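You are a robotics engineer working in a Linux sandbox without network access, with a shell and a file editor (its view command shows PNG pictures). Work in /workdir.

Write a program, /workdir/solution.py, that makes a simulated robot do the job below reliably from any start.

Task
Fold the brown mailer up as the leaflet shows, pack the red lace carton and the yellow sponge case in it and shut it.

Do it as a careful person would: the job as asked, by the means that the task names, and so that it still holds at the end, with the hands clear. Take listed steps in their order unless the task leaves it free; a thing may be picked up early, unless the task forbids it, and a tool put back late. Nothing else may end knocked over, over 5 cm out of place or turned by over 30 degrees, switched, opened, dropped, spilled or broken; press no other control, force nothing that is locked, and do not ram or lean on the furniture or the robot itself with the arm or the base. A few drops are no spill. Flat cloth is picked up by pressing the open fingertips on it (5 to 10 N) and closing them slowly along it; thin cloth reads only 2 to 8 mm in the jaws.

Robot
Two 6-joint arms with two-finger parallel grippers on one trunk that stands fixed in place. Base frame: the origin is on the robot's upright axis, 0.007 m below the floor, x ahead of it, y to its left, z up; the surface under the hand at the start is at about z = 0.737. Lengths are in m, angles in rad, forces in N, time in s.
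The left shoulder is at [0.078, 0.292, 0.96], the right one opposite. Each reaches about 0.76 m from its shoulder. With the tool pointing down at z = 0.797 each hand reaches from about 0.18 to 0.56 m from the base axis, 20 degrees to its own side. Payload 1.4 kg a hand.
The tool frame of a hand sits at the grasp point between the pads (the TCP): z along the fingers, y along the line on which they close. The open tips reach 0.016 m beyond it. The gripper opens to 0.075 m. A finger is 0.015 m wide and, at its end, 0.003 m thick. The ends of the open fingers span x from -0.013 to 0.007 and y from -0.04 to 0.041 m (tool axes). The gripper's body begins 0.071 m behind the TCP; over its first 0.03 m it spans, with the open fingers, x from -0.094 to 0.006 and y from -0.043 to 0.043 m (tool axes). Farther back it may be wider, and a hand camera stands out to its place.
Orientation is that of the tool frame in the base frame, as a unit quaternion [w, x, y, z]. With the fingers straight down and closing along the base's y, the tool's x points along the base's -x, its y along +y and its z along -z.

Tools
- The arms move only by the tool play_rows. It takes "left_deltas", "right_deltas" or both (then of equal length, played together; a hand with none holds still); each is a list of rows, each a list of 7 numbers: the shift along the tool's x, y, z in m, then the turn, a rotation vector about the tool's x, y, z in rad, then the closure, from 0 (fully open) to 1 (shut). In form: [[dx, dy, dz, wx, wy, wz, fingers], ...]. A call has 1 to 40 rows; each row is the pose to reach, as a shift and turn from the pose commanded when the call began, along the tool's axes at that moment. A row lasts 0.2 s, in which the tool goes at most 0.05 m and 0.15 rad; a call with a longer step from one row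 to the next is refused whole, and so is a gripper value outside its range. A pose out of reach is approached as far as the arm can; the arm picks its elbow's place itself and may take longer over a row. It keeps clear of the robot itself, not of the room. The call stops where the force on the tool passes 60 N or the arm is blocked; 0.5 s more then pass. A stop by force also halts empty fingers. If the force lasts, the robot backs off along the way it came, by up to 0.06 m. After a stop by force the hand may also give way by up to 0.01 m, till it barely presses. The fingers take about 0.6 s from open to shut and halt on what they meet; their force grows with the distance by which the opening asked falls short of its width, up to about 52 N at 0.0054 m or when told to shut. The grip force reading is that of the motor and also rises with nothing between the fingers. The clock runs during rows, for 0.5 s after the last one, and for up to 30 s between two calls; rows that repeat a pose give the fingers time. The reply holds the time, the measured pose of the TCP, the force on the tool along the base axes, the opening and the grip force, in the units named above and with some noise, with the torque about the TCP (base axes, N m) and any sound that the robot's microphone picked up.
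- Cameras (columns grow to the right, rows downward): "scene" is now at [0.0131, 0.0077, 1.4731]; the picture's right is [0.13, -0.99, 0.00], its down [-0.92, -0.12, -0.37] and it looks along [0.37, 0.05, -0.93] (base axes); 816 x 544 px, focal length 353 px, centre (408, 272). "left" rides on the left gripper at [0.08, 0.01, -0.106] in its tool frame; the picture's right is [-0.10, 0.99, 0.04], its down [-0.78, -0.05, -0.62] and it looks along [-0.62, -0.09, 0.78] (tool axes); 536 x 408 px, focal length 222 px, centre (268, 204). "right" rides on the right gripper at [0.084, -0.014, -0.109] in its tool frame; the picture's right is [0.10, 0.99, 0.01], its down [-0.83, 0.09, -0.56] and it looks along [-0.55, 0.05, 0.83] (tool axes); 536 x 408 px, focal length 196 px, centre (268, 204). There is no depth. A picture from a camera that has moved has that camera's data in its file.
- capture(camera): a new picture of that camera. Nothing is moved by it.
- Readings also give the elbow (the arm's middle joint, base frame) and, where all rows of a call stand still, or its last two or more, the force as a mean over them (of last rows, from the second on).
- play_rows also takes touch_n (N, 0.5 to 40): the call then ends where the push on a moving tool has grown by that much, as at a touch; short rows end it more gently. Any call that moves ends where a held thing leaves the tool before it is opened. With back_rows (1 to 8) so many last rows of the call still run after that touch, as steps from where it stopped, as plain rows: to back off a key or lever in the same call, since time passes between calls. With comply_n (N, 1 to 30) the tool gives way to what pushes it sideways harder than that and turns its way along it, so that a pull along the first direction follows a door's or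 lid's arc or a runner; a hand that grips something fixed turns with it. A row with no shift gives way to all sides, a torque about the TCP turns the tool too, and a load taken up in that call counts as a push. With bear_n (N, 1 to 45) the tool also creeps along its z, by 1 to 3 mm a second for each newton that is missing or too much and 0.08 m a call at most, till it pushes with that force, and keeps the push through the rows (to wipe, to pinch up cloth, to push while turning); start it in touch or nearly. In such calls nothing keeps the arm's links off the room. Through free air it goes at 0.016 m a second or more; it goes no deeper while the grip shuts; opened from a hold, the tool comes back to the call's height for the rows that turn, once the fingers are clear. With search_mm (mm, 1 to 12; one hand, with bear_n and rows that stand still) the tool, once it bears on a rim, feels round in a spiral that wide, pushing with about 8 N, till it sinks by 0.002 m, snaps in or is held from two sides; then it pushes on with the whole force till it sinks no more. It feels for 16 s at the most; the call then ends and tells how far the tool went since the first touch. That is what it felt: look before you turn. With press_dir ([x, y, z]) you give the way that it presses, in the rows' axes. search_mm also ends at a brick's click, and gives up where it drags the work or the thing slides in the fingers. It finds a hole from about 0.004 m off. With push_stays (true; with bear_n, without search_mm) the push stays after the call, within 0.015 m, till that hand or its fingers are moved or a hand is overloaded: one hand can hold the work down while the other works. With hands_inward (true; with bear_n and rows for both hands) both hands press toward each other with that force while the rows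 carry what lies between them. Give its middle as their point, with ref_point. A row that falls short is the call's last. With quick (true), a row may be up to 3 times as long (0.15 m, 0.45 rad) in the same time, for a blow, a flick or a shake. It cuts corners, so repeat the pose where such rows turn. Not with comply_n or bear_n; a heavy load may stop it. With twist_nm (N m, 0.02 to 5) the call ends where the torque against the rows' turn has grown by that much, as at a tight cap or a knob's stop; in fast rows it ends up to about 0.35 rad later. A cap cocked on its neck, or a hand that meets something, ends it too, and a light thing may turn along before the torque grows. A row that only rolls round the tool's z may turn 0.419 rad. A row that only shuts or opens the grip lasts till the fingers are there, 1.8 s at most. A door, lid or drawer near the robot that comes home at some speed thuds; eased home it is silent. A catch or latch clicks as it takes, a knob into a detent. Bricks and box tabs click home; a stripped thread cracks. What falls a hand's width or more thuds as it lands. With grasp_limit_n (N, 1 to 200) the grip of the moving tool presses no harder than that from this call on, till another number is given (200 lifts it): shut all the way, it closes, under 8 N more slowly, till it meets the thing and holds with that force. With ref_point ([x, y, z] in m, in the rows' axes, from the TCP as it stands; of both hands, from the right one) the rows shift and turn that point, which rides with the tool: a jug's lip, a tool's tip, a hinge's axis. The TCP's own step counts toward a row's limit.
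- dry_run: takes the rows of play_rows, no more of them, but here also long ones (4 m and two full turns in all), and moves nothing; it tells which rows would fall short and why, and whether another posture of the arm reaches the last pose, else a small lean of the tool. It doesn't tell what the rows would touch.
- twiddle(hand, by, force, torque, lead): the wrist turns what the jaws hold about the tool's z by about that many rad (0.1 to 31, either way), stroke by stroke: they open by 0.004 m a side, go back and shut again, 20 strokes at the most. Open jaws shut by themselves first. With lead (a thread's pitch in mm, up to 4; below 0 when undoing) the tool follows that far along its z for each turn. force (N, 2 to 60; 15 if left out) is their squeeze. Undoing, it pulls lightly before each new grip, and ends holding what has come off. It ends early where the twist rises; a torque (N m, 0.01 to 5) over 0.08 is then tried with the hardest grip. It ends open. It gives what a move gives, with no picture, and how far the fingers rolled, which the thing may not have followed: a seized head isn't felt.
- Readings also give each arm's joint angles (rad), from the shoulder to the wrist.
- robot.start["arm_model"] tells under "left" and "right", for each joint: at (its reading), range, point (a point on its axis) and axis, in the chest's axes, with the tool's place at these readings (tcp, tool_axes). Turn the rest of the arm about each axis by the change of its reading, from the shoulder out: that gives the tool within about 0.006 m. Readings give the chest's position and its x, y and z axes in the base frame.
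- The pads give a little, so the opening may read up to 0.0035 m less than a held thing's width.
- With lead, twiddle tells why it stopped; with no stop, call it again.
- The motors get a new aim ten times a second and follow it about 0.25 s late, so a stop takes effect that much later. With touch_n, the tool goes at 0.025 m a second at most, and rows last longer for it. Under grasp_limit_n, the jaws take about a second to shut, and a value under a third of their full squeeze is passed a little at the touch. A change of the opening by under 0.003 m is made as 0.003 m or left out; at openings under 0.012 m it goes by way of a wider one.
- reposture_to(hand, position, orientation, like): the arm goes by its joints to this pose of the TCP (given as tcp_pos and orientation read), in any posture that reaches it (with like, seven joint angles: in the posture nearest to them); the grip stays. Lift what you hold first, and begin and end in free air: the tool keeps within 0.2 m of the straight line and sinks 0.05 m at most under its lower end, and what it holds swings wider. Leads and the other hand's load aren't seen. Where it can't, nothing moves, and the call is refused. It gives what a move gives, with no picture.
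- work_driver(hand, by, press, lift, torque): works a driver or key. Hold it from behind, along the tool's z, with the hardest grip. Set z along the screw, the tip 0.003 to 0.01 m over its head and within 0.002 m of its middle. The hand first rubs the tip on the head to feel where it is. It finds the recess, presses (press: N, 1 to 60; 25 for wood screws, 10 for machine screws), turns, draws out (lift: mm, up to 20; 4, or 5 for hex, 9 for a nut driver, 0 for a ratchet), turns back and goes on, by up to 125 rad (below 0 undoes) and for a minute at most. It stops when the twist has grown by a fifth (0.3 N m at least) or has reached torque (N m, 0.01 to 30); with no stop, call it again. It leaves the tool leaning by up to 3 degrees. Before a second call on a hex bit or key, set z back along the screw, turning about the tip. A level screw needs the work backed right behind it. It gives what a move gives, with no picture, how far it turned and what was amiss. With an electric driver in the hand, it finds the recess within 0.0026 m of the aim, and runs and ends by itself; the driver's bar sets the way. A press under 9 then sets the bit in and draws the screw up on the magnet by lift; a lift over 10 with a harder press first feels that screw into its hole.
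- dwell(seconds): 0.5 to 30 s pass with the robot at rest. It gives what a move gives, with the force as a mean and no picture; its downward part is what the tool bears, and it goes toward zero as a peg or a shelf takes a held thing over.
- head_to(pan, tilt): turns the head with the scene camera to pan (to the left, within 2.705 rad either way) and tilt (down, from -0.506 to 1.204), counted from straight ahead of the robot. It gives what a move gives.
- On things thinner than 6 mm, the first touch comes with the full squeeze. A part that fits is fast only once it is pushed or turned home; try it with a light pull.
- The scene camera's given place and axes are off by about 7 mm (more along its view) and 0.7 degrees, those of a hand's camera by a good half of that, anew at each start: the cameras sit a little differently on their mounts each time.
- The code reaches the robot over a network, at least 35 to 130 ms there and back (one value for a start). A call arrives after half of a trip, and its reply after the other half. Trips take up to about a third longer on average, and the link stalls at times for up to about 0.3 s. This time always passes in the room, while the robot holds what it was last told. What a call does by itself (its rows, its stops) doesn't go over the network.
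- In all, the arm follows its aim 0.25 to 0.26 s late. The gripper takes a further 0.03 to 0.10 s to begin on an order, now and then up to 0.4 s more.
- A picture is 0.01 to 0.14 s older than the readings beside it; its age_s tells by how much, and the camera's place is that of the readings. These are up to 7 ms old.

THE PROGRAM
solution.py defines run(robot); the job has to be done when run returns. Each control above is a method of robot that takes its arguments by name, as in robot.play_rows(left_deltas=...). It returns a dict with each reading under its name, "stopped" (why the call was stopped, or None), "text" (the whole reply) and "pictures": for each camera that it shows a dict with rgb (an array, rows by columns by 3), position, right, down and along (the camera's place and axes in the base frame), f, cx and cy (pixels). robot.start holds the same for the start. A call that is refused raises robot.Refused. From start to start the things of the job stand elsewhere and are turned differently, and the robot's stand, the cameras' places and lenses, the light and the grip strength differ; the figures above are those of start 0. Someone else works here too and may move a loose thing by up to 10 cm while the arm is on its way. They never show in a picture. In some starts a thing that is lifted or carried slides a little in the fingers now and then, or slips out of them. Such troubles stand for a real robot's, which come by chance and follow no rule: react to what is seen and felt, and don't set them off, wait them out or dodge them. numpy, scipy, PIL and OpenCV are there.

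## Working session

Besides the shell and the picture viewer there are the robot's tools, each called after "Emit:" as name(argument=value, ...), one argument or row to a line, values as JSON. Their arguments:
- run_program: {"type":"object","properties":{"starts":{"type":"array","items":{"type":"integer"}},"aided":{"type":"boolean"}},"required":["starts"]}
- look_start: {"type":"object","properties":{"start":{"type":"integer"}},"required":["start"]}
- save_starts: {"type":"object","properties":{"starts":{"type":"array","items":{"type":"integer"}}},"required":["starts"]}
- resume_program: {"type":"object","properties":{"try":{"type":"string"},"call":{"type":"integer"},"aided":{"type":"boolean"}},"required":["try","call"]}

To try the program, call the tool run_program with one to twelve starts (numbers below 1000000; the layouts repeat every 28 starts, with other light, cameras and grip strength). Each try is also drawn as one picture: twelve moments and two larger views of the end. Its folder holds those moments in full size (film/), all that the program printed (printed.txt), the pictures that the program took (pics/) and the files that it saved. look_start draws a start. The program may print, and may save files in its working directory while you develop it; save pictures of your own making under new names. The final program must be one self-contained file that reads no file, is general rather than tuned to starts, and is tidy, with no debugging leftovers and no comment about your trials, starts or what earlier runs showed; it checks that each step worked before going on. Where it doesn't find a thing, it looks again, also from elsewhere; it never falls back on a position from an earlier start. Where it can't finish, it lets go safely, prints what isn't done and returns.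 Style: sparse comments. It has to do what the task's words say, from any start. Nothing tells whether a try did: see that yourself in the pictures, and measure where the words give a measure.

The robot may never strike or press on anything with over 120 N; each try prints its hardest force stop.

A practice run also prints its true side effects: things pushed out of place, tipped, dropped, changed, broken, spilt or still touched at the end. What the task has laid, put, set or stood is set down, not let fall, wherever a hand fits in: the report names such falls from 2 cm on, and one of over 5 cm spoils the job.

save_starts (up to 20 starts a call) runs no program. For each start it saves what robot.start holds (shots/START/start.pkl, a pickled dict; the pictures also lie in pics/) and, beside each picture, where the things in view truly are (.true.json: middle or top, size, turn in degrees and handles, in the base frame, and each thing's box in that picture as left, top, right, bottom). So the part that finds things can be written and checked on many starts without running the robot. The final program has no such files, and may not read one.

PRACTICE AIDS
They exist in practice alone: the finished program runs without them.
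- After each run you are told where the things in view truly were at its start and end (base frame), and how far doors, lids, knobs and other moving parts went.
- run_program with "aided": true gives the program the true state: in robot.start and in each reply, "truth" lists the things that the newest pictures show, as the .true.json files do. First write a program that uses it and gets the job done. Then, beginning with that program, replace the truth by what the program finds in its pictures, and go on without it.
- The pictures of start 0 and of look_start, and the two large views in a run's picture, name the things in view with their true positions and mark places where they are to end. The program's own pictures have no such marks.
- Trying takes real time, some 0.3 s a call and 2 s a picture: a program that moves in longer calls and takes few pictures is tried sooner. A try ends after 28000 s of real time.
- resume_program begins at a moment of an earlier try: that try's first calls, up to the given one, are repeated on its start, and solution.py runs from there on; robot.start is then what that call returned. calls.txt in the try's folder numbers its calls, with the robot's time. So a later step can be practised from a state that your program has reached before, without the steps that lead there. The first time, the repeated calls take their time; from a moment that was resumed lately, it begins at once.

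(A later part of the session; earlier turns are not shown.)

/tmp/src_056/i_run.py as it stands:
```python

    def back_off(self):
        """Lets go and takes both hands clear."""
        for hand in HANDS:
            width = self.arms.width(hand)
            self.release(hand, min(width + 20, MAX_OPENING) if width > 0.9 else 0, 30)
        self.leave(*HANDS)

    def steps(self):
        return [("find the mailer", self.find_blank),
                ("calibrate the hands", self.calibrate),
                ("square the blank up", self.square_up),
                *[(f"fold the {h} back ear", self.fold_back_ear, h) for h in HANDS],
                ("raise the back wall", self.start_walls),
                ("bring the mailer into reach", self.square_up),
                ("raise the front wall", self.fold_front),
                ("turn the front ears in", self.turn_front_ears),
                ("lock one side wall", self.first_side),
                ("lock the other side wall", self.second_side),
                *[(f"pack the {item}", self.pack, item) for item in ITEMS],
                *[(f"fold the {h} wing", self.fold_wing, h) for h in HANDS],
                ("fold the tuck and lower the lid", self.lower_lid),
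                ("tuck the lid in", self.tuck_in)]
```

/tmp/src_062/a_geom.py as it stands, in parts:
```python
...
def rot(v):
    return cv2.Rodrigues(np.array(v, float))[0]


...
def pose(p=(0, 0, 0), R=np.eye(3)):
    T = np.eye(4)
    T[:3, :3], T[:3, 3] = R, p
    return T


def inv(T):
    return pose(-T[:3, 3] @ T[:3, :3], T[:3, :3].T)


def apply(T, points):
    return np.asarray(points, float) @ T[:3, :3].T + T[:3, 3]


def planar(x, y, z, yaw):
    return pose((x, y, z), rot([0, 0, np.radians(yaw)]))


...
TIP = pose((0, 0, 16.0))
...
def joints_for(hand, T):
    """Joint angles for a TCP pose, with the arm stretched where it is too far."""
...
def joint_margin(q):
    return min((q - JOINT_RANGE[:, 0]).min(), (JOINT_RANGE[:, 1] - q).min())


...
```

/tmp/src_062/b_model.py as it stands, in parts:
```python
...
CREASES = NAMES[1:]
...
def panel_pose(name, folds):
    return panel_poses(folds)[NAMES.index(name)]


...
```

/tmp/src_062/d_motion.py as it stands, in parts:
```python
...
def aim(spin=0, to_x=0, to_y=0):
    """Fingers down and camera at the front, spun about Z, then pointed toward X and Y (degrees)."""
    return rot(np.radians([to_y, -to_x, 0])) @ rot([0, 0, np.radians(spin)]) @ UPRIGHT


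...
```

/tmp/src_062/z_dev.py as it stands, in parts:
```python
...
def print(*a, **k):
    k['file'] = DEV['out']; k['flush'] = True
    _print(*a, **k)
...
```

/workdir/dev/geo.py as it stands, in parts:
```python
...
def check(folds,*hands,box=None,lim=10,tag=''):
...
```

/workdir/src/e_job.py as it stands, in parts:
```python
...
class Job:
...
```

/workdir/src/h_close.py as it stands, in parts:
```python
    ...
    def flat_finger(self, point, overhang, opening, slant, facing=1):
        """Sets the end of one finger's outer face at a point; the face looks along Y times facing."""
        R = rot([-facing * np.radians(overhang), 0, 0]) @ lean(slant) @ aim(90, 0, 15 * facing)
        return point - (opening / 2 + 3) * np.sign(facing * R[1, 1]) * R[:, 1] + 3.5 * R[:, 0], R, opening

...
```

```bash
cd /workdir; dev/sum - 2 | cut -c1-220 | head; d=$(ls -d runs/* | tail -1); grep -E "heard" $d/log.txt | head -3 | cut -c1-150; awk '/^== 14/{p=1} p' $d/log.txt | grep -E "^#.*(lid=|tuck=)|^==" | sed 's/ e\[[^]]*\]//g; s/ w[0-9]*//g' | cut -c1-150
```

```text
##### 068_start0 ['== 15 tuck the lid in after call 261']  MOVED 0.935104489326477 [-20 4 0 3]  MOVED 0.9619958400726318 [-12 -8 0 6]  MOVED 0.9539862275123596 [ 4 -8 0 6]  MOVED 0.9067086577415466 [ 8 -8 0 9]
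  TRUE [0.392, 0.018, 0.739] -84.0 tilt 0 front=91 back=91 lid=56 tuck=46 Lwing=89 Louter=90 Ltop=92 Rwing=88 Router=90 Rtop=91 Rinner=89
  seen 15 left 239 of 344 [388.8  17.8 738.8 -83.1] front=90 back=93 lid=54 tuck=47 Lfe=84 Lbe=85 Lwing=85 Louter=90 Ltop=86 Linner=90 Rfe=90 Rbe=90 Rwing=89 Router=89 Rtop=84 Rinner=91
RETRY the lid does not stay shut
  TRUE [0.382, 0.013, 0.739] -77.0 tilt 0 front=91 back=91 lid=56 tuck=42 Lwing=89 Louter=90 Ltop=92 Linner=88 Rwing=88 Router=90 Rtop=91
  seen 17 left 256 of 321 [379.   13.3 738.9 -76.9] front=89 back=93 lid=54 tuck=44 Lfe=83 Lbe=84 Lwing=85 Louter=89 Ltop=85 Linner=90 Rfe=90 Rbe=90 Rwing=89 Router=88 Rtop=83 Rinner=91
RETRY the lid does not stay shut
  TRUE [0.387, 0.009, 0.739] -71.0 tilt 0 front=91 back=91 lid=56 tuck=46 Lwing=89 Louter=90 Ltop=92 Rwing=88 Router=90 Rtop=91 Rinner=89
  seen 19 left 260 of 321 [384.6   9.5 739.  -70.9] front=89 back=92 lid=54 tuck=47 Lfe=84 Lbe=84 Lwing=85 Louter=88 Ltop=84 Linner=90 Rfe=90 Rbe=90 Rwing=88 Router=86 Rtop=83 Rinner=91
RETRY the lid does not stay shut
== 14 fold the tuck and lower the lid after call 242
#250 t506 | L [-59,70,222] F[-1,0,0] lid=-1 tuck=-1
#251 t511 | L [-57,106,190] F[-2,-2,5] | r [67,-64,49] F[1,1,0] BOX[0.41,0.014,0.739] -90.0 0 back=85 lid=-19 tuck=100
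#252 t513 | L [-59,23,207] F[1,4,0] | r [68,-68,48] F[0,1,0] BOX[0.403,0.016,0.739] -89.0 1 front=91 back=91 lid=4 tuck=58
#253 t515 | L [-92,-11,223] F[2,3,-1] BOX[0.403,0.016,0.739] -89.0 0 lid=-1 tuck=52
#255 t521 | L [-18,40,203] F[1,7,4] lid=12 tuck=53
#256 t524 | R [135,-69,106] F[0,0,-3] BOX[0.38,0.016,0.739] -85.0 0 lid=6
#258 t534 | L [-18,-61,86] F[0,1,3] BOX[0.388,0.021,0.739] -87.0 0 lid=82 tuck=52 Rwing=89
#259 t540 | L [-158,-80,170] F[2,4,1] lid=49
== 15 tuck the lid in after call 261
#264 t547 | R [11,-56,131] F[0,0,2] BOX[0.389,0.02,0.739] -87.0 0 lid=58
#265 t548 | L [20,70,42] F[1,5,0] | R [13,-53,120] F[2,-4,0] BOX[0.39,0.02,0.739] -86.0 0 lid=61 tuck=58
#266 t549 | L [20,71,42] F[2,5,0] | R [11,-44,116] F[2,-5,0] BOX[0.391,0.02,0.739] -86.0 0 tuck=68
#267 t550 | L [19,70,42] F[2,9,-1] | R [11,-34,111] F[2,-7,2] BOX[0.391,0.021,0.739] -85.0 0 lid=70 tuck=64
#268 t551 | L [19,69,41] F[1,7,-1] | R [12,-28,108] F[1,-6,1] BOX[0.391,0.021,0.739] -84.0 0 lid=74 tuck=52
#271 t554 | L [19,68,42] F[-1,9,-1] | R [13,-29,91] F[3,-8,2] BOX[0.391,0.019,0.739] -83.0 0 lid=81
#272 t555 | L [19,68,42] F[0,10,0] | R [13,-31,81] F[2,-6,3] lid=85 Rwing=89
#274 t557 | L [18,68,41] F[-1,-4,1] | R [13,-36,77] F[1,-2,2] BOX[0.387,0.019,0.739] -84.0 0 lid=86 tuck=49
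#275 t559 | L [9,84,41] F[-1,-6,2] | R [12,-39,75] F[0,2,8] BOX[0.383,0.018,0.739] -85.0 0 tuck=44
#278 t566 | R [9,-40,65] F[3,-2,19] BOX[0.391,0.025,0.739] -84.0 0 tuck=45
#279 t571 | L [-159,-80,170] F[1,2,1] | R [159,-82,169] F[-2,5,-1] BOX[0.392,0.018,0.739] -84.0 0 lid=56
#288 t588 | R [11,-63,118] F[0,2,2] BOX[0.392,0.018,0.739] -83.0 0 lid=64 tuck=48
#289 t589 | L [19,70,41] F[1,4,-3] | R [12,-58,111] F[1,-3,1] lid=65 tuck=54
#290 t590 | L [19,70,42] F[2,5,-1] | R [12,-47,109] F[1,-4,0] BOX[0.394,0.018,0.739] -82.0 0 lid=67 tuck=59
#291 t591 | L [19,71,42] F[1,7,0] | R [12,-40,106] F[3,-9,2] BOX[0.396,0.018,0.739] -82.0 0 lid=69 tuck=62
#292 t592 | L [19,70,42] F[0,11,-2] | R [11,-28,108] F[2,-9,1] BOX[0.395,0.017,0.739] -81.0 0 lid=74 tuck=52
#295 t595 | L [19,68,42] F[1,10,0] | R [14,-29,93] F[-1,-4,4] BOX[0.394,0.016,0.739] -79.0 0 lid=80
#296 t596 | L [19,68,42] F[0,9,0] | R [13,-31,80] F[1,-5,4] lid=86
#298 t599 | L [19,69,40] F[-1,-6,1] | R [14,-36,77] F[1,-2,3] BOX[0.39,0.015,0.739] -80.0 0 tuck=50
#299 t600 | L [9,83,41] F[-1,-6,2] | R [12,-38,75] F[-1,3,9] BOX[0.386,0.016,0.739] -81.0 0 lid=87 tuck=44
#302 t608 | R [2,-42,70] F[4,0,24] BOX[0.382,0.027,0.739] -81.0 0 tuck=34
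#303 t612 | L [-159,-80,170] F[-1,1,0] | R [159,-81,168] F[0,0,-3] BOX[0.382,0.013,0.739] -77.0 0 lid=56 tuck=42
#312 t630 | R [11,-64,118] F[0,1,3] lid=64 tuck=47
#313 t631 | L [19,68,42] F[3,4,-2] | R [13,-60,111] F[3,-7,0] lid=65 tuck=54
#314 t632 | L [20,70,42] F[2,2,-2] | R [12,-47,110] F[2,-5,2] BOX[0.385,0.014,0.739] -76.0 0 lid=67 tuck=58
#315 t633 | L [20,71,43] F[1,6,-2] | R [12,-40,108] F[1,-5,1] BOX[0.387,0.014,0.739] -75.0 0 lid=70 tuck=60
#316 t634 | L [20,73,42] F[1,7,-1] | R [13,-32,106] F[2,-7,2] BOX[0.388,0.013,0.739] -74.0 0 lid=72
#317 t635 | L [19,70,42] F[-2,7,1] | R [12,-25,109] F[2,-9,2] BOX[0.386,0.012,0.739] -73.0 0 lid=74 tuck=52
#319 t637 | L [19,68,42] F[0,10,0] | R [12,-30,92] F[2,-10,3] BOX[0.385,0.011,0.739] -72.0 0 lid=80
#320 t638 | L [19,67,42] F[0,10,2] | R [13,-31,81] F[0,-6,4] BOX[0.384,0.011,0.739] -72.0 0 lid=86
#322 t640 | L [19,69,41] F[-2,-4,1] | R [14,-37,76] F[1,-3,2] BOX[0.38,0.01,0.739] -73.0 0 lid=86 tuck=50
#323 t642 | L [10,83,41] F[-1,-4,2] | R [14,-44,71] F[-1,4,1] BOX[0.383,0.01,0.739] -73.0 0 lid=85
#326 t650 | R [10,-37,64] F[2,-3,14] BOX[0.39,0.017,0.739] -72.0 0 lid=87 tuck=41
#327 t654 | L [-158,-80,171] F[2,1,0] | R [159,-81,168] F[0,-4,-2] BOX[0.387,0.009,0.739] -71.0 0 lid=56 tuck=46
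#336 t672 | R [11,-63,116] F[1,1,2] BOX[0.388,0.009,0.739] -71.0 0 lid=65 tuck=47
#337 t673 | L [19,69,41] F[0,2,-2] | R [12,-57,111] F[0,-5,0] tuck=55
#338 t674 | L [20,70,42] F[3,4,-2] | R [12,-48,109] F[1,-7,1] BOX[0.39,0.01,0.739] -70.0 0 lid=68 tuck=58
#339 t675 | L [19,71,42] F[1,5,-1] | R [13,-40,107] F[0,-10,1] BOX[0.392,0.009,0.739] -69.0 0 lid=70 tuck=59
#340 t676 | L [20,72,43] F[0,7,2] | R [12,-31,107] F[2,-10,2] BOX[0.393,0.009,0.739] -68.0 0 lid=72
#341 t677 | L [20,71,43] F[1,9,1] | R [12,-28,108] F[1,-10,2] BOX[0.393,0.009,0.739] -67.0 0 tuck=57
#342 t678 | L [20,69,43] F[2,9,1] | R [11,-26,109] F[0,-10,2] BOX[0.392,0.007,0.739] -67.0 0 lid=73 tuck=52
#343 t679 | L [20,68,43] F[-1,9,1] | R [12,-29,93] F[1,-6,4] BOX[0.391,0.006,0.739] -66.0 0 lid=80
#344 t680 | L [20,67,43] F[0,11,2] | R [13,-32,82] F[1,-6,3] BOX[0.39,0.006,0.739] -66.0 0 lid=85
#346 t682 | L [20,69,41] F[-3,-6,2] | R [14,-37,77] F[0,-2,2] BOX[0.386,0.005,0.739] -67.0 0 lid=86 tuck=50
#347 t684 | L [10,84,41] F[-1,-4,2] | R [14,-44,71] F[-1,2,2] BOX[0.388,0.006,0.739] -67.0 0 lid=85
#350 t691 | R [11,-37,64] F[1,-2,15] BOX[0.394,0.013,0.739] -65.0 0 lid=87 tuck=43
#351 t696 | L [-159,-80,170] F[1,1,-1] | R [160,-81,169] F[-1,0,-3] BOX[0.392,0.007,0.739] -64.0 0 lid=56 tuck=46
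```

```bash
cd /workdir/dev; python3 - <<'E'
from geo import *
def fingers(panel, point, lid, finger, opening=60, to_y=17, tuck=0):
    R = rot([np.radians(to_y), 0, 0]) @ aim(90, -35)
    point = apply(panel_pose(panel, {"back": 89.5, "lid": lid, "tuck": tuck}), point)
    return point - finger * opening / 2 * R[:, 1] - 4 * R[:, 0], R, opening
def holding(lid, tuck):
    T = panel_pose("tuck", {"back": 89, "lid": lid, "tuck": tuck}) @ pose((60, 288, 1.5), rot([-np.pi / 2, 0, 0]) @ aim(90, -42))
    return T[:3, 3], T[:3, :3], 0
W={'stop':[Job.flat_finger(None,np.array(p,float),0,0,58,-1) for p in ((-20,63,45),(-10,81,45),(40,85,100))],
 'crease':[holding(-.28*a,a) for a in (0,50,105)],
 'bend':[fingers('tuck',(15,299,-g),l,1,tuck=t) for l,t,g in ((0,52,30),(0,52,0),(30,60,0),(60,110,0))]}
for k,ws in W.items():
    print(k)
    for x in (365,400,435):
        print('  ',x,[ [round(min(joint_margin(joints_for('right',planar(x,y,735,-90+yaw)@pose(p,R)@inv(TIP))) for p,R,_ in ws),2) for yaw in (-10,0,10)] for y in (-90,0,90)])
F={k:90 for k in CREASES}
for l,t in ((0,52),(17,58)):
    check({**F,'lid':l,'tuck':t},('right',*fingers('tuck',(15,299,0),l,1,tuck=t)),('left',np.array((68,-67,49)),aim(90,-48),36),tag='%d %d'%(l,t),lim=15)
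E
```

```text
stop
   365 [[np.float64(0.5), np.float64(0.23), np.float64(-0.12)], [np.float64(0.52), np.float64(0.5), np.float64(0.09)], [np.float64(0.59), np.float64(0.52), np.float64(-0.01)]]
   400 [[np.float64(0.46), np.float64(0.06), np.float64(-0.44)], [np.float64(0.51), np.float64(0.36), np.float64(-0.22)], [np.float64(0.57), np.float64(0.3), np.float64(-0.21)]]
   435 [[np.float64(0.31), np.float64(-0.29), np.float64(-0.44)], [np.float64(0.51), np.float64(-0.21), np.float64(-0.23)], [np.float64(0.45), np.float64(-0.21), np.float64(-0.21)]]
crease
   365 [[np.float64(0.25), np.float64(0.33), np.float64(0.15)], [np.float64(0.33), np.float64(0.36), np.float64(0.3)], [np.float64(0.46), np.float64(0.47), np.float64(0.34)]]
   400 [[np.float64(0.33), np.float64(0.28), np.float64(0.02)], [np.float64(0.39), np.float64(0.43), np.float64(0.14)], [np.float64(0.51), np.float64(0.47), np.float64(-0.21)]]
   435 [[np.float64(0.4), np.float64(0.15), np.float64(-0.3)], [np.float64(0.45), np.float64(0.28), np.float64(-0.21)], [np.float64(0.53), np.float64(-0.1), np.float64(-0.21)]]
bend
   365 [[np.float64(0.56), np.float64(0.59), np.float64(0.58)], [np.float64(0.79), np.float64(0.74), np.float64(0.64)], [np.float64(0.75), np.float64(0.63), np.float64(0.46)]]
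   400 [[np.float64(0.68), np.float64(0.64), np.float64(0.51)], [np.float64(0.77), np.float64(0.67), np.float64(0.54)], [np.float64(0.54), np.float64(0.37), np.float64(0.06)]]
   435 [[np.float64(0.69), np.float64(0.56), np.float64(0.4)], [np.float64(0.69), np.float64(0.53), np.float64(0.3)], [np.float64(0.23), np.float64(-0.21), np.float64(-0.21)]]
0 52 R jm0.84 f+1/tuck=-1@3 L jm0.65 f+1/Lfe=10@36 f+1/Louter=10@39 f+1/Ltop=5@36 f+1/Linner=5@36 hands 104
17 58 R jm0.98 f+1/tuck=-1@0 L jm0.65 f+1/Lfe=10@36 f+1/Lwing=8@81 f+1/Louter=10@39 f+1/Ltop=5@36 f+1/Linner=5@36 body/tuck=6@117 body/Lwing=6@87 hands 75
```

```bash
cd /workdir && wc -l src/* && cat src/h_close.py src/i_run.py
```

```text
  168 src/a_geom.py
   97 src/b_model.py
  291 src/c_world.py
  104 src/d_motion.py
  160 src/e_job.py
  251 src/f_fold.py
   69 src/g_pack.py
  130 src/h_close.py
   40 src/i_run.py
  106 src/z_dev.py
 1416 total

    def pinch(self, hand, p, R, opening=36, approach=60):
        p = np.array(p, float)
        self.go(hand, [(p - approach * R[:, 2], R, opening), (p, R, opening)], 120)
        self.go(hand, [(p, R, 0)], settle=2)
        self.check_grip(hand, "card")

    def release(self, hand, opening=36, retreat=60):
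        T = self.tip(hand)
        p, R = T[:3, 3], T[:3, :3]
        self.go(hand, [(p, R, self.arms.opening[hand]), (p, R, opening), (p, R, opening), (p - retreat * R[:, 2], R, opening)], 100)

    def crease_wing(self, hand, top):
        def finger(angle, radius=45, push=4, gap=1.5):
            R = rot([0, 0, -np.radians(min(angle, 90))]) @ aim(90, -40)
            R = lean(np.interp(angle, (30, 90, 145), (0, 15, 20))) @ R
            normal = np.array([sind(angle), cosd(angle), 0])
            point = (97, 68, 150) + radius * np.array([cosd(angle), -sind(angle), 0]) + gap * normal
            return touching(point, normal, R), R, 0, -push * normal

        self.go(hand, [finger(0, 110, 0, 22), finger(0, 45, 0, 22)])
        self.go(hand, [finger(a) for a in np.linspace(10, 90, 6)], 50)
        self.go(hand, [finger(a) for a in np.linspace(100, top, 5)], 50, 25)
        self.go(hand, [finger(a, push=0) for a in (120, 95, 70)] + [finger(60, 90, 0, 30)], 80)

    def crease_tuck(self, hand, start):
        def holding(lid, tuck):
            T = panel_pose("tuck", {"back": 89, "lid": lid, "tuck": tuck})
            T = T @ pose((60, 288, 1.5), rot([-np.pi / 2, 0, 0]) @ aim(90, -42))
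            return T[:3, 3], T[:3, :3], 0

        self.pinch(hand, *holding(0, start)[:2], approach=50)
        self.go(hand, [holding(-0.28 * a, a) for a in np.linspace(start + 15, 105, 7)], 60, 5)
        self.go(hand, [holding(-10, 75), holding(10, 55)], 60)
        self.release(hand, retreat=50)

    def flat_finger(self, point, overhang, opening, slant, facing=1):
        """Sets the end of one finger's outer face at a point; the face looks along Y times facing."""
        R = rot([-facing * np.radians(overhang), 0, 0]) @ lean(slant) @ aim(90, 0, 15 * facing)
        return point - (opening / 2 + 3) * np.sign(facing * R[1, 1]) * R[:, 1] + 3.5 * R[:, 0], R, opening

    def fold_wing(self, hand):
        wing = hand + " wing"
        self.survey()
        for top in (156, 166, 174):
            self.go(HANDS, [HIGH])
            self.pinch(OTHER[hand], (64, 69, 180), aim(90, -52), approach=75)
            self.crease_wing(hand, top)
            self.release(OTHER[hand], retreat=75)
            self.go(HANDS, [((200, -30, 170), aim(90, -45), 0)])
            if self.measure(wing, 88) > 83:
                return
        raise Failed(f"the {wing} springs back too far")

    def lower_lid(self):
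        """The fingers straddle the tuck's crease and bear straight down, so the mailer need not be held for long."""
        def astride(lid, gap=0):
            _, y, z = apply(panel_pose("lid", {"back": 89, "lid": lid}), (0, 259.2, 1.5))
            R, slope = aim(90, -40), max(32 - lid, lid - 90)
            return (25, y, z + gap + (1.5 + 19 * sind(slope)) / cosd(slope)) - 4 * R[:, 0], R, 36

        hand = self.near
        other = OTHER[hand]
        self.go_both({hand: [SIDE_VIEW], other: [SIDE_VIEW]})
        self.survey()
        lid, tuck = self.see_lid()
        self.go(hand, [((170, 0, 230), aim(90, -45), 36), ((130, 50, 230), aim(90, -45), 36)])
        if lid < 12:
            self.pinch(other, (68, -67, 49), aim(90, -48))
            if tuck < 35:
                self.crease_tuck(hand, tuck)
            self.go(hand, [((120, 50, 260), aim(90, -45), 36), astride(0, 30)])
            self.go(hand, [astride(a) for a in (0, 8, 15)], 40)
            self.release(other, retreat=90)
            self.go(other, [SIDE_VIEW])
        else:
            self.go(hand, [astride(lid, 30)])
        self.go(hand, [astride(a) for a in np.linspace(max(lid, 15), 84, 9)], 40, 15)
        self.go(hand, [astride(a) for a in (70, 60, 50)] + [astride(45, 25), SIDE_VIEW], 60)
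        self.survey({"lid": 50, "tuck": 52})
        if self.see_lid()[0] < 38:
            raise Failed("the lid does not come down")

    def see_lid(self):
        folds = self.world.folds
        others = [{"lid": a, "tuck": t} for a in range(90, -1, -10) for t in (90, 55, 40, 70, 20, 0)]
        folds = self.survey({"lid": folds["lid"], "tuck": folds["tuck"]}, others, self.near)
        return folds["lid"], folds["tuck"]

    def tuck_in(self, bend=112):
        """One pad bends the tuck and takes it down behind the front wall, where the other finger takes the lid over."""
        def fingers(panel, point, lid, finger, opening=60, to_y=17, tuck=0):
            R = rot([np.radians(to_y), 0, 0]) @ aim(90, -35)
            point = apply(panel_pose(panel, {"back": 90, "lid": lid, "tuck": tuck}), point)
            return point - finger * opening / 2 * R[:, 1] - 4 * R[:, 0], R, opening

        def bending(lid, tuck, gap=0):
            return fingers("tuck", (15, np.interp(tuck, (55, 70), (301, 297)), -gap), lid, 1, tuck=tuck)

        def closing(lid, push=6, gap=0, opening=MAX_OPENING):
            return (*fingers("lid", (15, 197.5, -gap), lid, -1, opening, 6),
                    (0, 0, -push), (0, -SIDE[hand] * opening / 2, 0))

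        def stop(x, y, z=45):
            return self.flat_finger((x, y, z), 0, 0, 58, -1)

        back, aside = self.near, ((160, 60, 170), aim(90, -45), 0)
        hand = OTHER[back]
        lid, tuck = self.world.folds["lid"], self.world.folds["tuck"]
        self.go_both({back: [aside], hand: [SIDE_VIEW]})
        self.go_both({back: [stop(40, 85, 100), stop(-10, 81), stop(-20, 68)],
                      hand: [bending(lid, tuck, 45), bending(lid, tuck, 15)]}, 100)
        self.go(hand, [bending(lid, tuck), bending(lid + 11, tuck)], 40)
        for share in (0.25, 0.5, 0.75, 1, 1, 1):
            self.insist({back: stop(-20, 66 - 3 * share),
                         hand: bending(lid + 11 + share * (46 - lid), tuck + share * (bend - tuck))})
        for angle in (65, 70):
            self.insist({back: stop(-20, 63), hand: bending(angle, bend - (angle - 65) / 2)})
            if self.arms.force(hand)[2] > 17:
                raise Failed("the tuck stands on the front wall")
        self.view(hand)  # DEV
        self.go_both({back: [stop(-20, 66)], hand: [closing(77, opening=68)]}, 30)
        self.go_both({back: [stop(-10, 81)], hand: [closing(80)]}, 30)
        self.view(hand)  # DEV
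        self.go(back, [stop(40, 85, 100), aside], 100)
        self.go(hand, [closing(a, 11) for a in (82, 87, 91)], 30, 15)
        self.go_both({hand: [closing(90, 0, 40), SIDE_VIEW], back: [SIDE_VIEW]}, 80)
        self.survey({"lid": 90, "tuck": 90})
        if self.see_lid()[0] < 86:
            raise Failed("the lid does not stay shut")

    def back_off(self):
        """Lets go and takes both hands clear."""
        for _ in range(3):
            try:
                self.go_both({h: [(T[:3, 3], T[:3, :3], self.arms.opening[h])] for h in HANDS for T in [self.tip(h)]})
                for hand in sorted(HANDS, key=self.arms.width, reverse=True):
                    width = self.arms.width(hand)
                    self.release(hand, min(width + 20, MAX_OPENING) if width > 0.9 else 0, 30)
                self.leave(*HANDS)
                return
            except (Failed, self.robot.Refused) as trouble:
                print("RETRY back off", trouble)  # DEV
                continue

    def attempt(self, step, *arguments):
        for _ in range(4):
            try:
                step(*arguments)
                return True
            except (Failed, self.robot.Refused) as trouble:
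                print("RETRY", trouble)  # DEV
                self.back_off()
        return False

    def steps(self):
        return [("find the mailer", self.find_blank),
                ("calibrate the hands", self.calibrate),
                ("fold one back ear", lambda: self.fold_back_ear(self.lead)),
                ("square the blank up", self.square_up),
                ("fold the other back ear", lambda: self.fold_back_ear(OTHER[self.lead])),
                ("raise the back wall", self.start_walls),
                ("raise the front wall", self.fold_front),
                ("turn the front ears in", self.turn_front_ears),
                ("lock one side wall", self.first_side),
                ("lock the other side wall", self.second_side),
                *[(f"pack the {item}", self.pack, item) for item in ITEMS],
                *[(f"fold the {h} wing", self.fold_wing, h) for h in HANDS],
                ("fold the tuck and lower the lid", self.lower_lid),
                ("tuck the lid in", self.tuck_in)]
```

```bash
cd /workdir && cat src/a_geom.py src/d_motion.py
```

```text
"""Folds the mailer, packs the carton and the case in it and shuts it.

Lengths are in mm; poses are 4x4 matrices. The box frame has its origin on the
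table under the middle of the mailer's floor, X to the right, Y toward the lid.
"""
import re

import cv2
import numpy as np
from scipy.ndimage import map_coordinates
from scipy.optimize import least_squares
from scipy.spatial.transform import Rotation

HANDS = ("left", "right")
SIDE = {"left": -1, "right": 1}
OTHER = {"left": "right", "right": "left"}
MAX_OPENING = 75.0
ITEMS = {"carton": (46, 110, 18), "case": (48, 96, 18)}


class Failed(Exception):
    pass


def sind(a):
    return np.sin(np.radians(a))


def cosd(a):
    return np.cos(np.radians(a))


def unit(v):
    return v / np.maximum(np.linalg.norm(v, axis=-1, keepdims=True), 1e-9)


def rot(v):
    return cv2.Rodrigues(np.array(v, float))[0]


def rotvec(R):
    return Rotation.from_matrix(R).as_rotvec()


def pose(p=(0, 0, 0), R=np.eye(3)):
    T = np.eye(4)
    T[:3, :3], T[:3, 3] = R, p
    return T


def inv(T):
    return pose(-T[:3, 3] @ T[:3, :3], T[:3, :3].T)


def apply(T, points):
    return np.asarray(points, float) @ T[:3, :3].T + T[:3, 3]


def planar(x, y, z, yaw):
    return pose((x, y, z), rot([0, 0, np.radians(yaw)]))


def nudged(T, twist):
    """T shifted and turned about its own origin, along the outer axes."""
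    return pose(T[:3, 3] + twist[:3], rot(twist[3:]) @ T[:3, :3])


def between(A, B):
    return np.r_[B[:3, 3] - A[:3, 3], rotvec(B[:3, :3] @ A[:3, :3].T)]


# ---------------------------------------------------------------- the arms

WRIST_TO_TCP = np.array([44.0, 0, 166.2])
TIP = pose((0, 0, 16.0))
PALM = (6, 0, -82)
JOINT_STIFFNESS = 1000 * np.array([270, 400, 400, 25, 18, 14])
JOINT_RANGE = np.array([[-2.583, 3.019], [-1.536, 2.059], [0.45, 3.054],
                        [-1.536, 1.536], [0.035, 3.107], [-2.059, 2.059]])


def joints_for(hand, T):
    """Joint angles for a TCP pose, with the arm stretched where it is too far."""
    s, R = SIDE[hand], T[:3, :3]
    w = T[:3, 3] - R @ WRIST_TO_TCP - [60, -300 * s, 960]
    azimuth = np.arctan2(w[1], w[0])
    A = rot([0, 0, -azimuth]) @ R
    swing, pitch = -np.arcsin(A[1, 2]), np.arctan2(A[0, 2], A[2, 2]) % (2 * np.pi)
    B = rot([-swing, 0, 0]) @ rot([0, -pitch, 0]) @ A
    r = np.hypot(w[0], w[1]) - 20 - 74.1 * np.sin(pitch)
    z = w[2] - 74.1 * np.cos(pitch)
    upper, fore = 264.0, np.hypot(60, 245)
    c = (r * r + z * z - upper ** 2 - fore ** 2) / (2 * upper * fore)
    bend = np.arccos(np.clip(c, -1, 1))
    shoulder = np.arctan2(r, z) - np.arctan2(fore * np.sin(bend), upper + fore * np.cos(bend))
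    elbow = bend + np.arctan2(60, 245)
    return np.array([s * azimuth, shoulder, elbow, pitch - shoulder - elbow,
                     np.pi / 2 + s * swing, s * np.arctan2(B[1, 0], B[0, 0])])


def joint_margin(q):
    return min((q - JOINT_RANGE[:, 0]).min(), (JOINT_RANGE[:, 1] - q).min())


def chain(hand, q):
    """The TCP pose, and a point on and the direction of each joint's axis."""
    s = SIDE[hand]
    R = rot([0, 0, s * q[0]])
    points = [np.array([60, -300.0 * s, 960])]
    axes = [np.array([0, 0, 1.0 * s])] + [R[:, 1]] * 3
    points.append(points[0] + 20 * R[:, 0])
    for angle, link in zip(q[1:4], ([0, 0, 264], [-60, 0, 245], [0, 0, 74.1])):
        R = R @ rot([0, angle, 0])
        points.append(points[-1] + R @ link)
    axes.append(s * R[:, 0])
    R = R @ rot([s * (q[4] - np.pi / 2), 0, 0]) @ rot([0, 0, s * q[5]])
    axes.append(s * R[:, 2])
    return pose(points[-1] + R @ WRIST_TO_TCP, R), np.array(points + points[-1:]), np.array(axes)


def within_reach(hand, T):
    """The TCP pose itself or, near a joint's limit, one that leans a little about the fingertips."""
    q = joints_for(hand, T)
    if joint_margin(q) > 0.04:
        return T
    bounds = JOINT_RANGE.T + [[0.04], [-0.04]]
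    fit = least_squares(lambda q: between(chain(hand, q)[0] @ TIP, T @ TIP) * [1, 1, 1, 20, 20, 20],
                        np.clip(q, *bounds), bounds=bounds)
    print('  LEAN', hand, q, np.degrees(np.linalg.norm(fit.fun) / 20).round()) if np.linalg.norm(fit.fun) > 1 else 0  # DEV
    if np.linalg.norm(fit.fun) > 6:
        raise Failed(f"a pose is out of the {hand} arm's reach")
    return chain(hand, fit.x)[0]


def error_basis(hand, q):
    """Columns: what one standard deviation of each flaw of the arm does to the TCP."""
    T, points, axes = chain(hand, q)
    tcp, along = T[:3, 3], T[:3, 2]

    def turns(a, p):
        return np.hstack([np.cross(a, tcp - p), a])

    def shifts(a):
        return np.hstack([a, 0 * a])

    centres = np.array([points[0], points[1:3].mean(0), points[2:4].mean(0), points[4],
                        points[4] + 10 * along, points[4] + 80 * along])
    weights = np.outer([0, 1.3, 0.85, 0.46, 0.35, 0.75], [0, 0, -9.81e-3])
    load = np.array([np.cross(centres[j:] - points[j], weights[j:]).sum(0) @ axes[j]
                     for j in range(6)])
    J = turns(axes, points)
    travel = q - [0.5, 0.6, 1.6, 0.8, 1.57, 0]
    return np.vstack([J * np.c_[[0.01, 0.01, 0.012, 0.03, 0.025, 0.03]],
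                      (J * np.c_[load * [0, 0.0005, 0.002, 0.01, 0.03, 0]])[1:5],
                      J * np.c_[0.004 * travel],
                      0.01 * turns(np.eye(3)[:2], points[0]),
                      5 * shifts(np.eye(3)),
                      1.5 * shifts(unit(np.diff(points[1:5], axis=0)))]).T


ARM_FLAWS = 24


def give(hand, tip, force, contact=(0, 0, 0)):
    """The twist by which a command has to lie beyond the fingertips for the hand to push with a force."""
    _, points, axes = chain(hand, joints_for(hand, within_reach(hand, tip @ inv(TIP))))
    torques = np.cross(axes, apply(tip, contact) - points) @ force
    return torques / JOINT_STIFFNESS @ np.hstack([np.cross(axes, tip[:3, 3] - points), axes])


# ---------------------------------------------------------------- moving

UPRIGHT = np.array([[0, -1, 0], [-1, 0, 0], [0, 0, -1.0]])
AHEAD = planar(0, 0, 0, -90)


def aim(spin=0, to_x=0, to_y=0):
    """Fingers down and camera at the front, spun about Z, then pointed toward X and Y (degrees)."""
    return rot(np.radians([to_y, -to_x, 0])) @ rot([0, 0, np.radians(spin)]) @ UPRIGHT


def sided(hand, T):
    return T if hand == "right" else np.diag([-1, 1, 1, 1]) @ T @ np.diag([1, -1, 1, 1])


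def lean(degrees):
    """Leans a hand outward, about Y."""
    return rot([0, np.radians(degrees), 0])


def polar(radius, angle, behind=0):
    """A point in the XZ plane, that far behind a panel that stands at the angle."""
    return np.array([radius * cosd(angle) + behind * sind(angle), 0, radius * sind(angle) - behind * cosd(angle)])


def touching(point, normal, R):
    """Where the shut fingertips have to be to touch a face at a point."""
    x, y, _ = R.T
    return point + 3.5 * x + (7.5 * abs(x @ normal) + 3 * abs(y @ normal)) * normal


def tcp_reading(reply, hand):
    w, x, y, z = reply[hand + "_orientation"]
    return pose(1000 * np.array(reply[hand + "_tcp_pos"]), Rotation.from_quat([x, y, z, w]).as_matrix())


class Arms:
    """Moves the true fingertips along waypoints: (position, orientation, opening)."""

    def __init__(self, robot, world):
        self.robot, self.world, self.reply = robot, world, robot.start
        self.command = {h: tcp_reading(robot.start, h) for h in HANDS}
        self.opening = {h: min(1000 * robot.start[h + "_width"], MAX_OPENING) for h in HANDS}
        self.heard = ""

    def target(self, hand):
        return self.world.true_tcp(hand, self.command[hand]) @ TIP

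    def tip(self, hand):
        return self.world.true_tcp(hand, tcp_reading(self.reply, hand)) @ TIP

    def width(self, hand):
        return 1000 * self.reply[hand + "_width"]

    def force(self, hand):
        return np.array(self.reply.get(hand + "_mean force", self.reply[hand + "_contact_force"]))

    def move(self, frame, paths, speed=150, settle=0, **options):
        """Both hands pass their n-th waypoints together; speed is in mm/s."""
        tracks = {h: [(self.target(h), self.opening[h])] for h in paths}
        for i in range(max(map(len, paths.values()))):
            legs, count = {}, 1
            for h, path in paths.items():
                p, R, opening = path[min(i, len(path) - 1)]
                T, was = tracks[h][-1]
                twist = between(T, frame @ pose(p, R))
                legs[h] = T, twist, was, opening
                count = max(count, np.linalg.norm(twist[:3]) / (0.2 * speed),
                            np.linalg.norm(twist[3:]) / 0.13, abs(opening - was) / 25)
            count = int(np.ceil(count - 0.02))
            for h, (T, twist, was, opening) in legs.items():
                tracks[h] += [(nudged(T, twist * k / count), was + (opening - was) * k / count)
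                              for k in range(1, count + 1)]
        rows = {h: [(self.world.command_for(h, T @ inv(TIP)), opening)
                    for T, opening in track[1:] + track[-1:] * settle] for h, track in tracks.items()}
        while any(rows.values()):
            rows = self.play(rows, options)

    def play(self, rows, options):
        """Plays as many rows as fit in a call and gives back those that are left."""
        deltas = {}
        for h, track in rows.items():
            steps = [(inv(self.command[h]) @ T, opening) for T, opening in track[:40]]
            deltas[h + "_deltas"] = [np.r_[D[:3, 3] / 1000, rotvec(D[:3, :3]),
                                           np.clip(1 - opening / MAX_OPENING, 0, 1)].tolist()
                                     for D, opening in steps]
        self.reply = self.robot.play_rows(**deltas, **options)
        for h, track in rows.items():
            self.command[h], self.opening[h] = track[:40][-1]
        dev_played(self, rows)  # DEV
        self.heard += "".join(re.findall(r"heard:.*", self.reply["text"]))
        stop = self.reply["stopped"]
        if not stop and "out of reach" not in self.reply["text"]:
            return {h: track[40:] for h, track in rows.items()}
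        count = max(map(len, rows.values()))
        rows = {h: rows.get(h) or [(self.command[h], self.opening[h])] * count for h in HANDS}
        self.command = {h: tcp_reading(self.reply, h) for h in HANDS}
        if "left the tool" not in str(stop):
            raise Failed("a move fell short: " + str(stop or "out of reach"))
        done = min(int(re.search(r"row (\d+)", stop)[1]), count) - 1
        return {h: [(nudged(self.command[h], between(self.command[h], track[done][0]) / 2), track[done][1])]
                + track[done:] for h, track in rows.items()}
```

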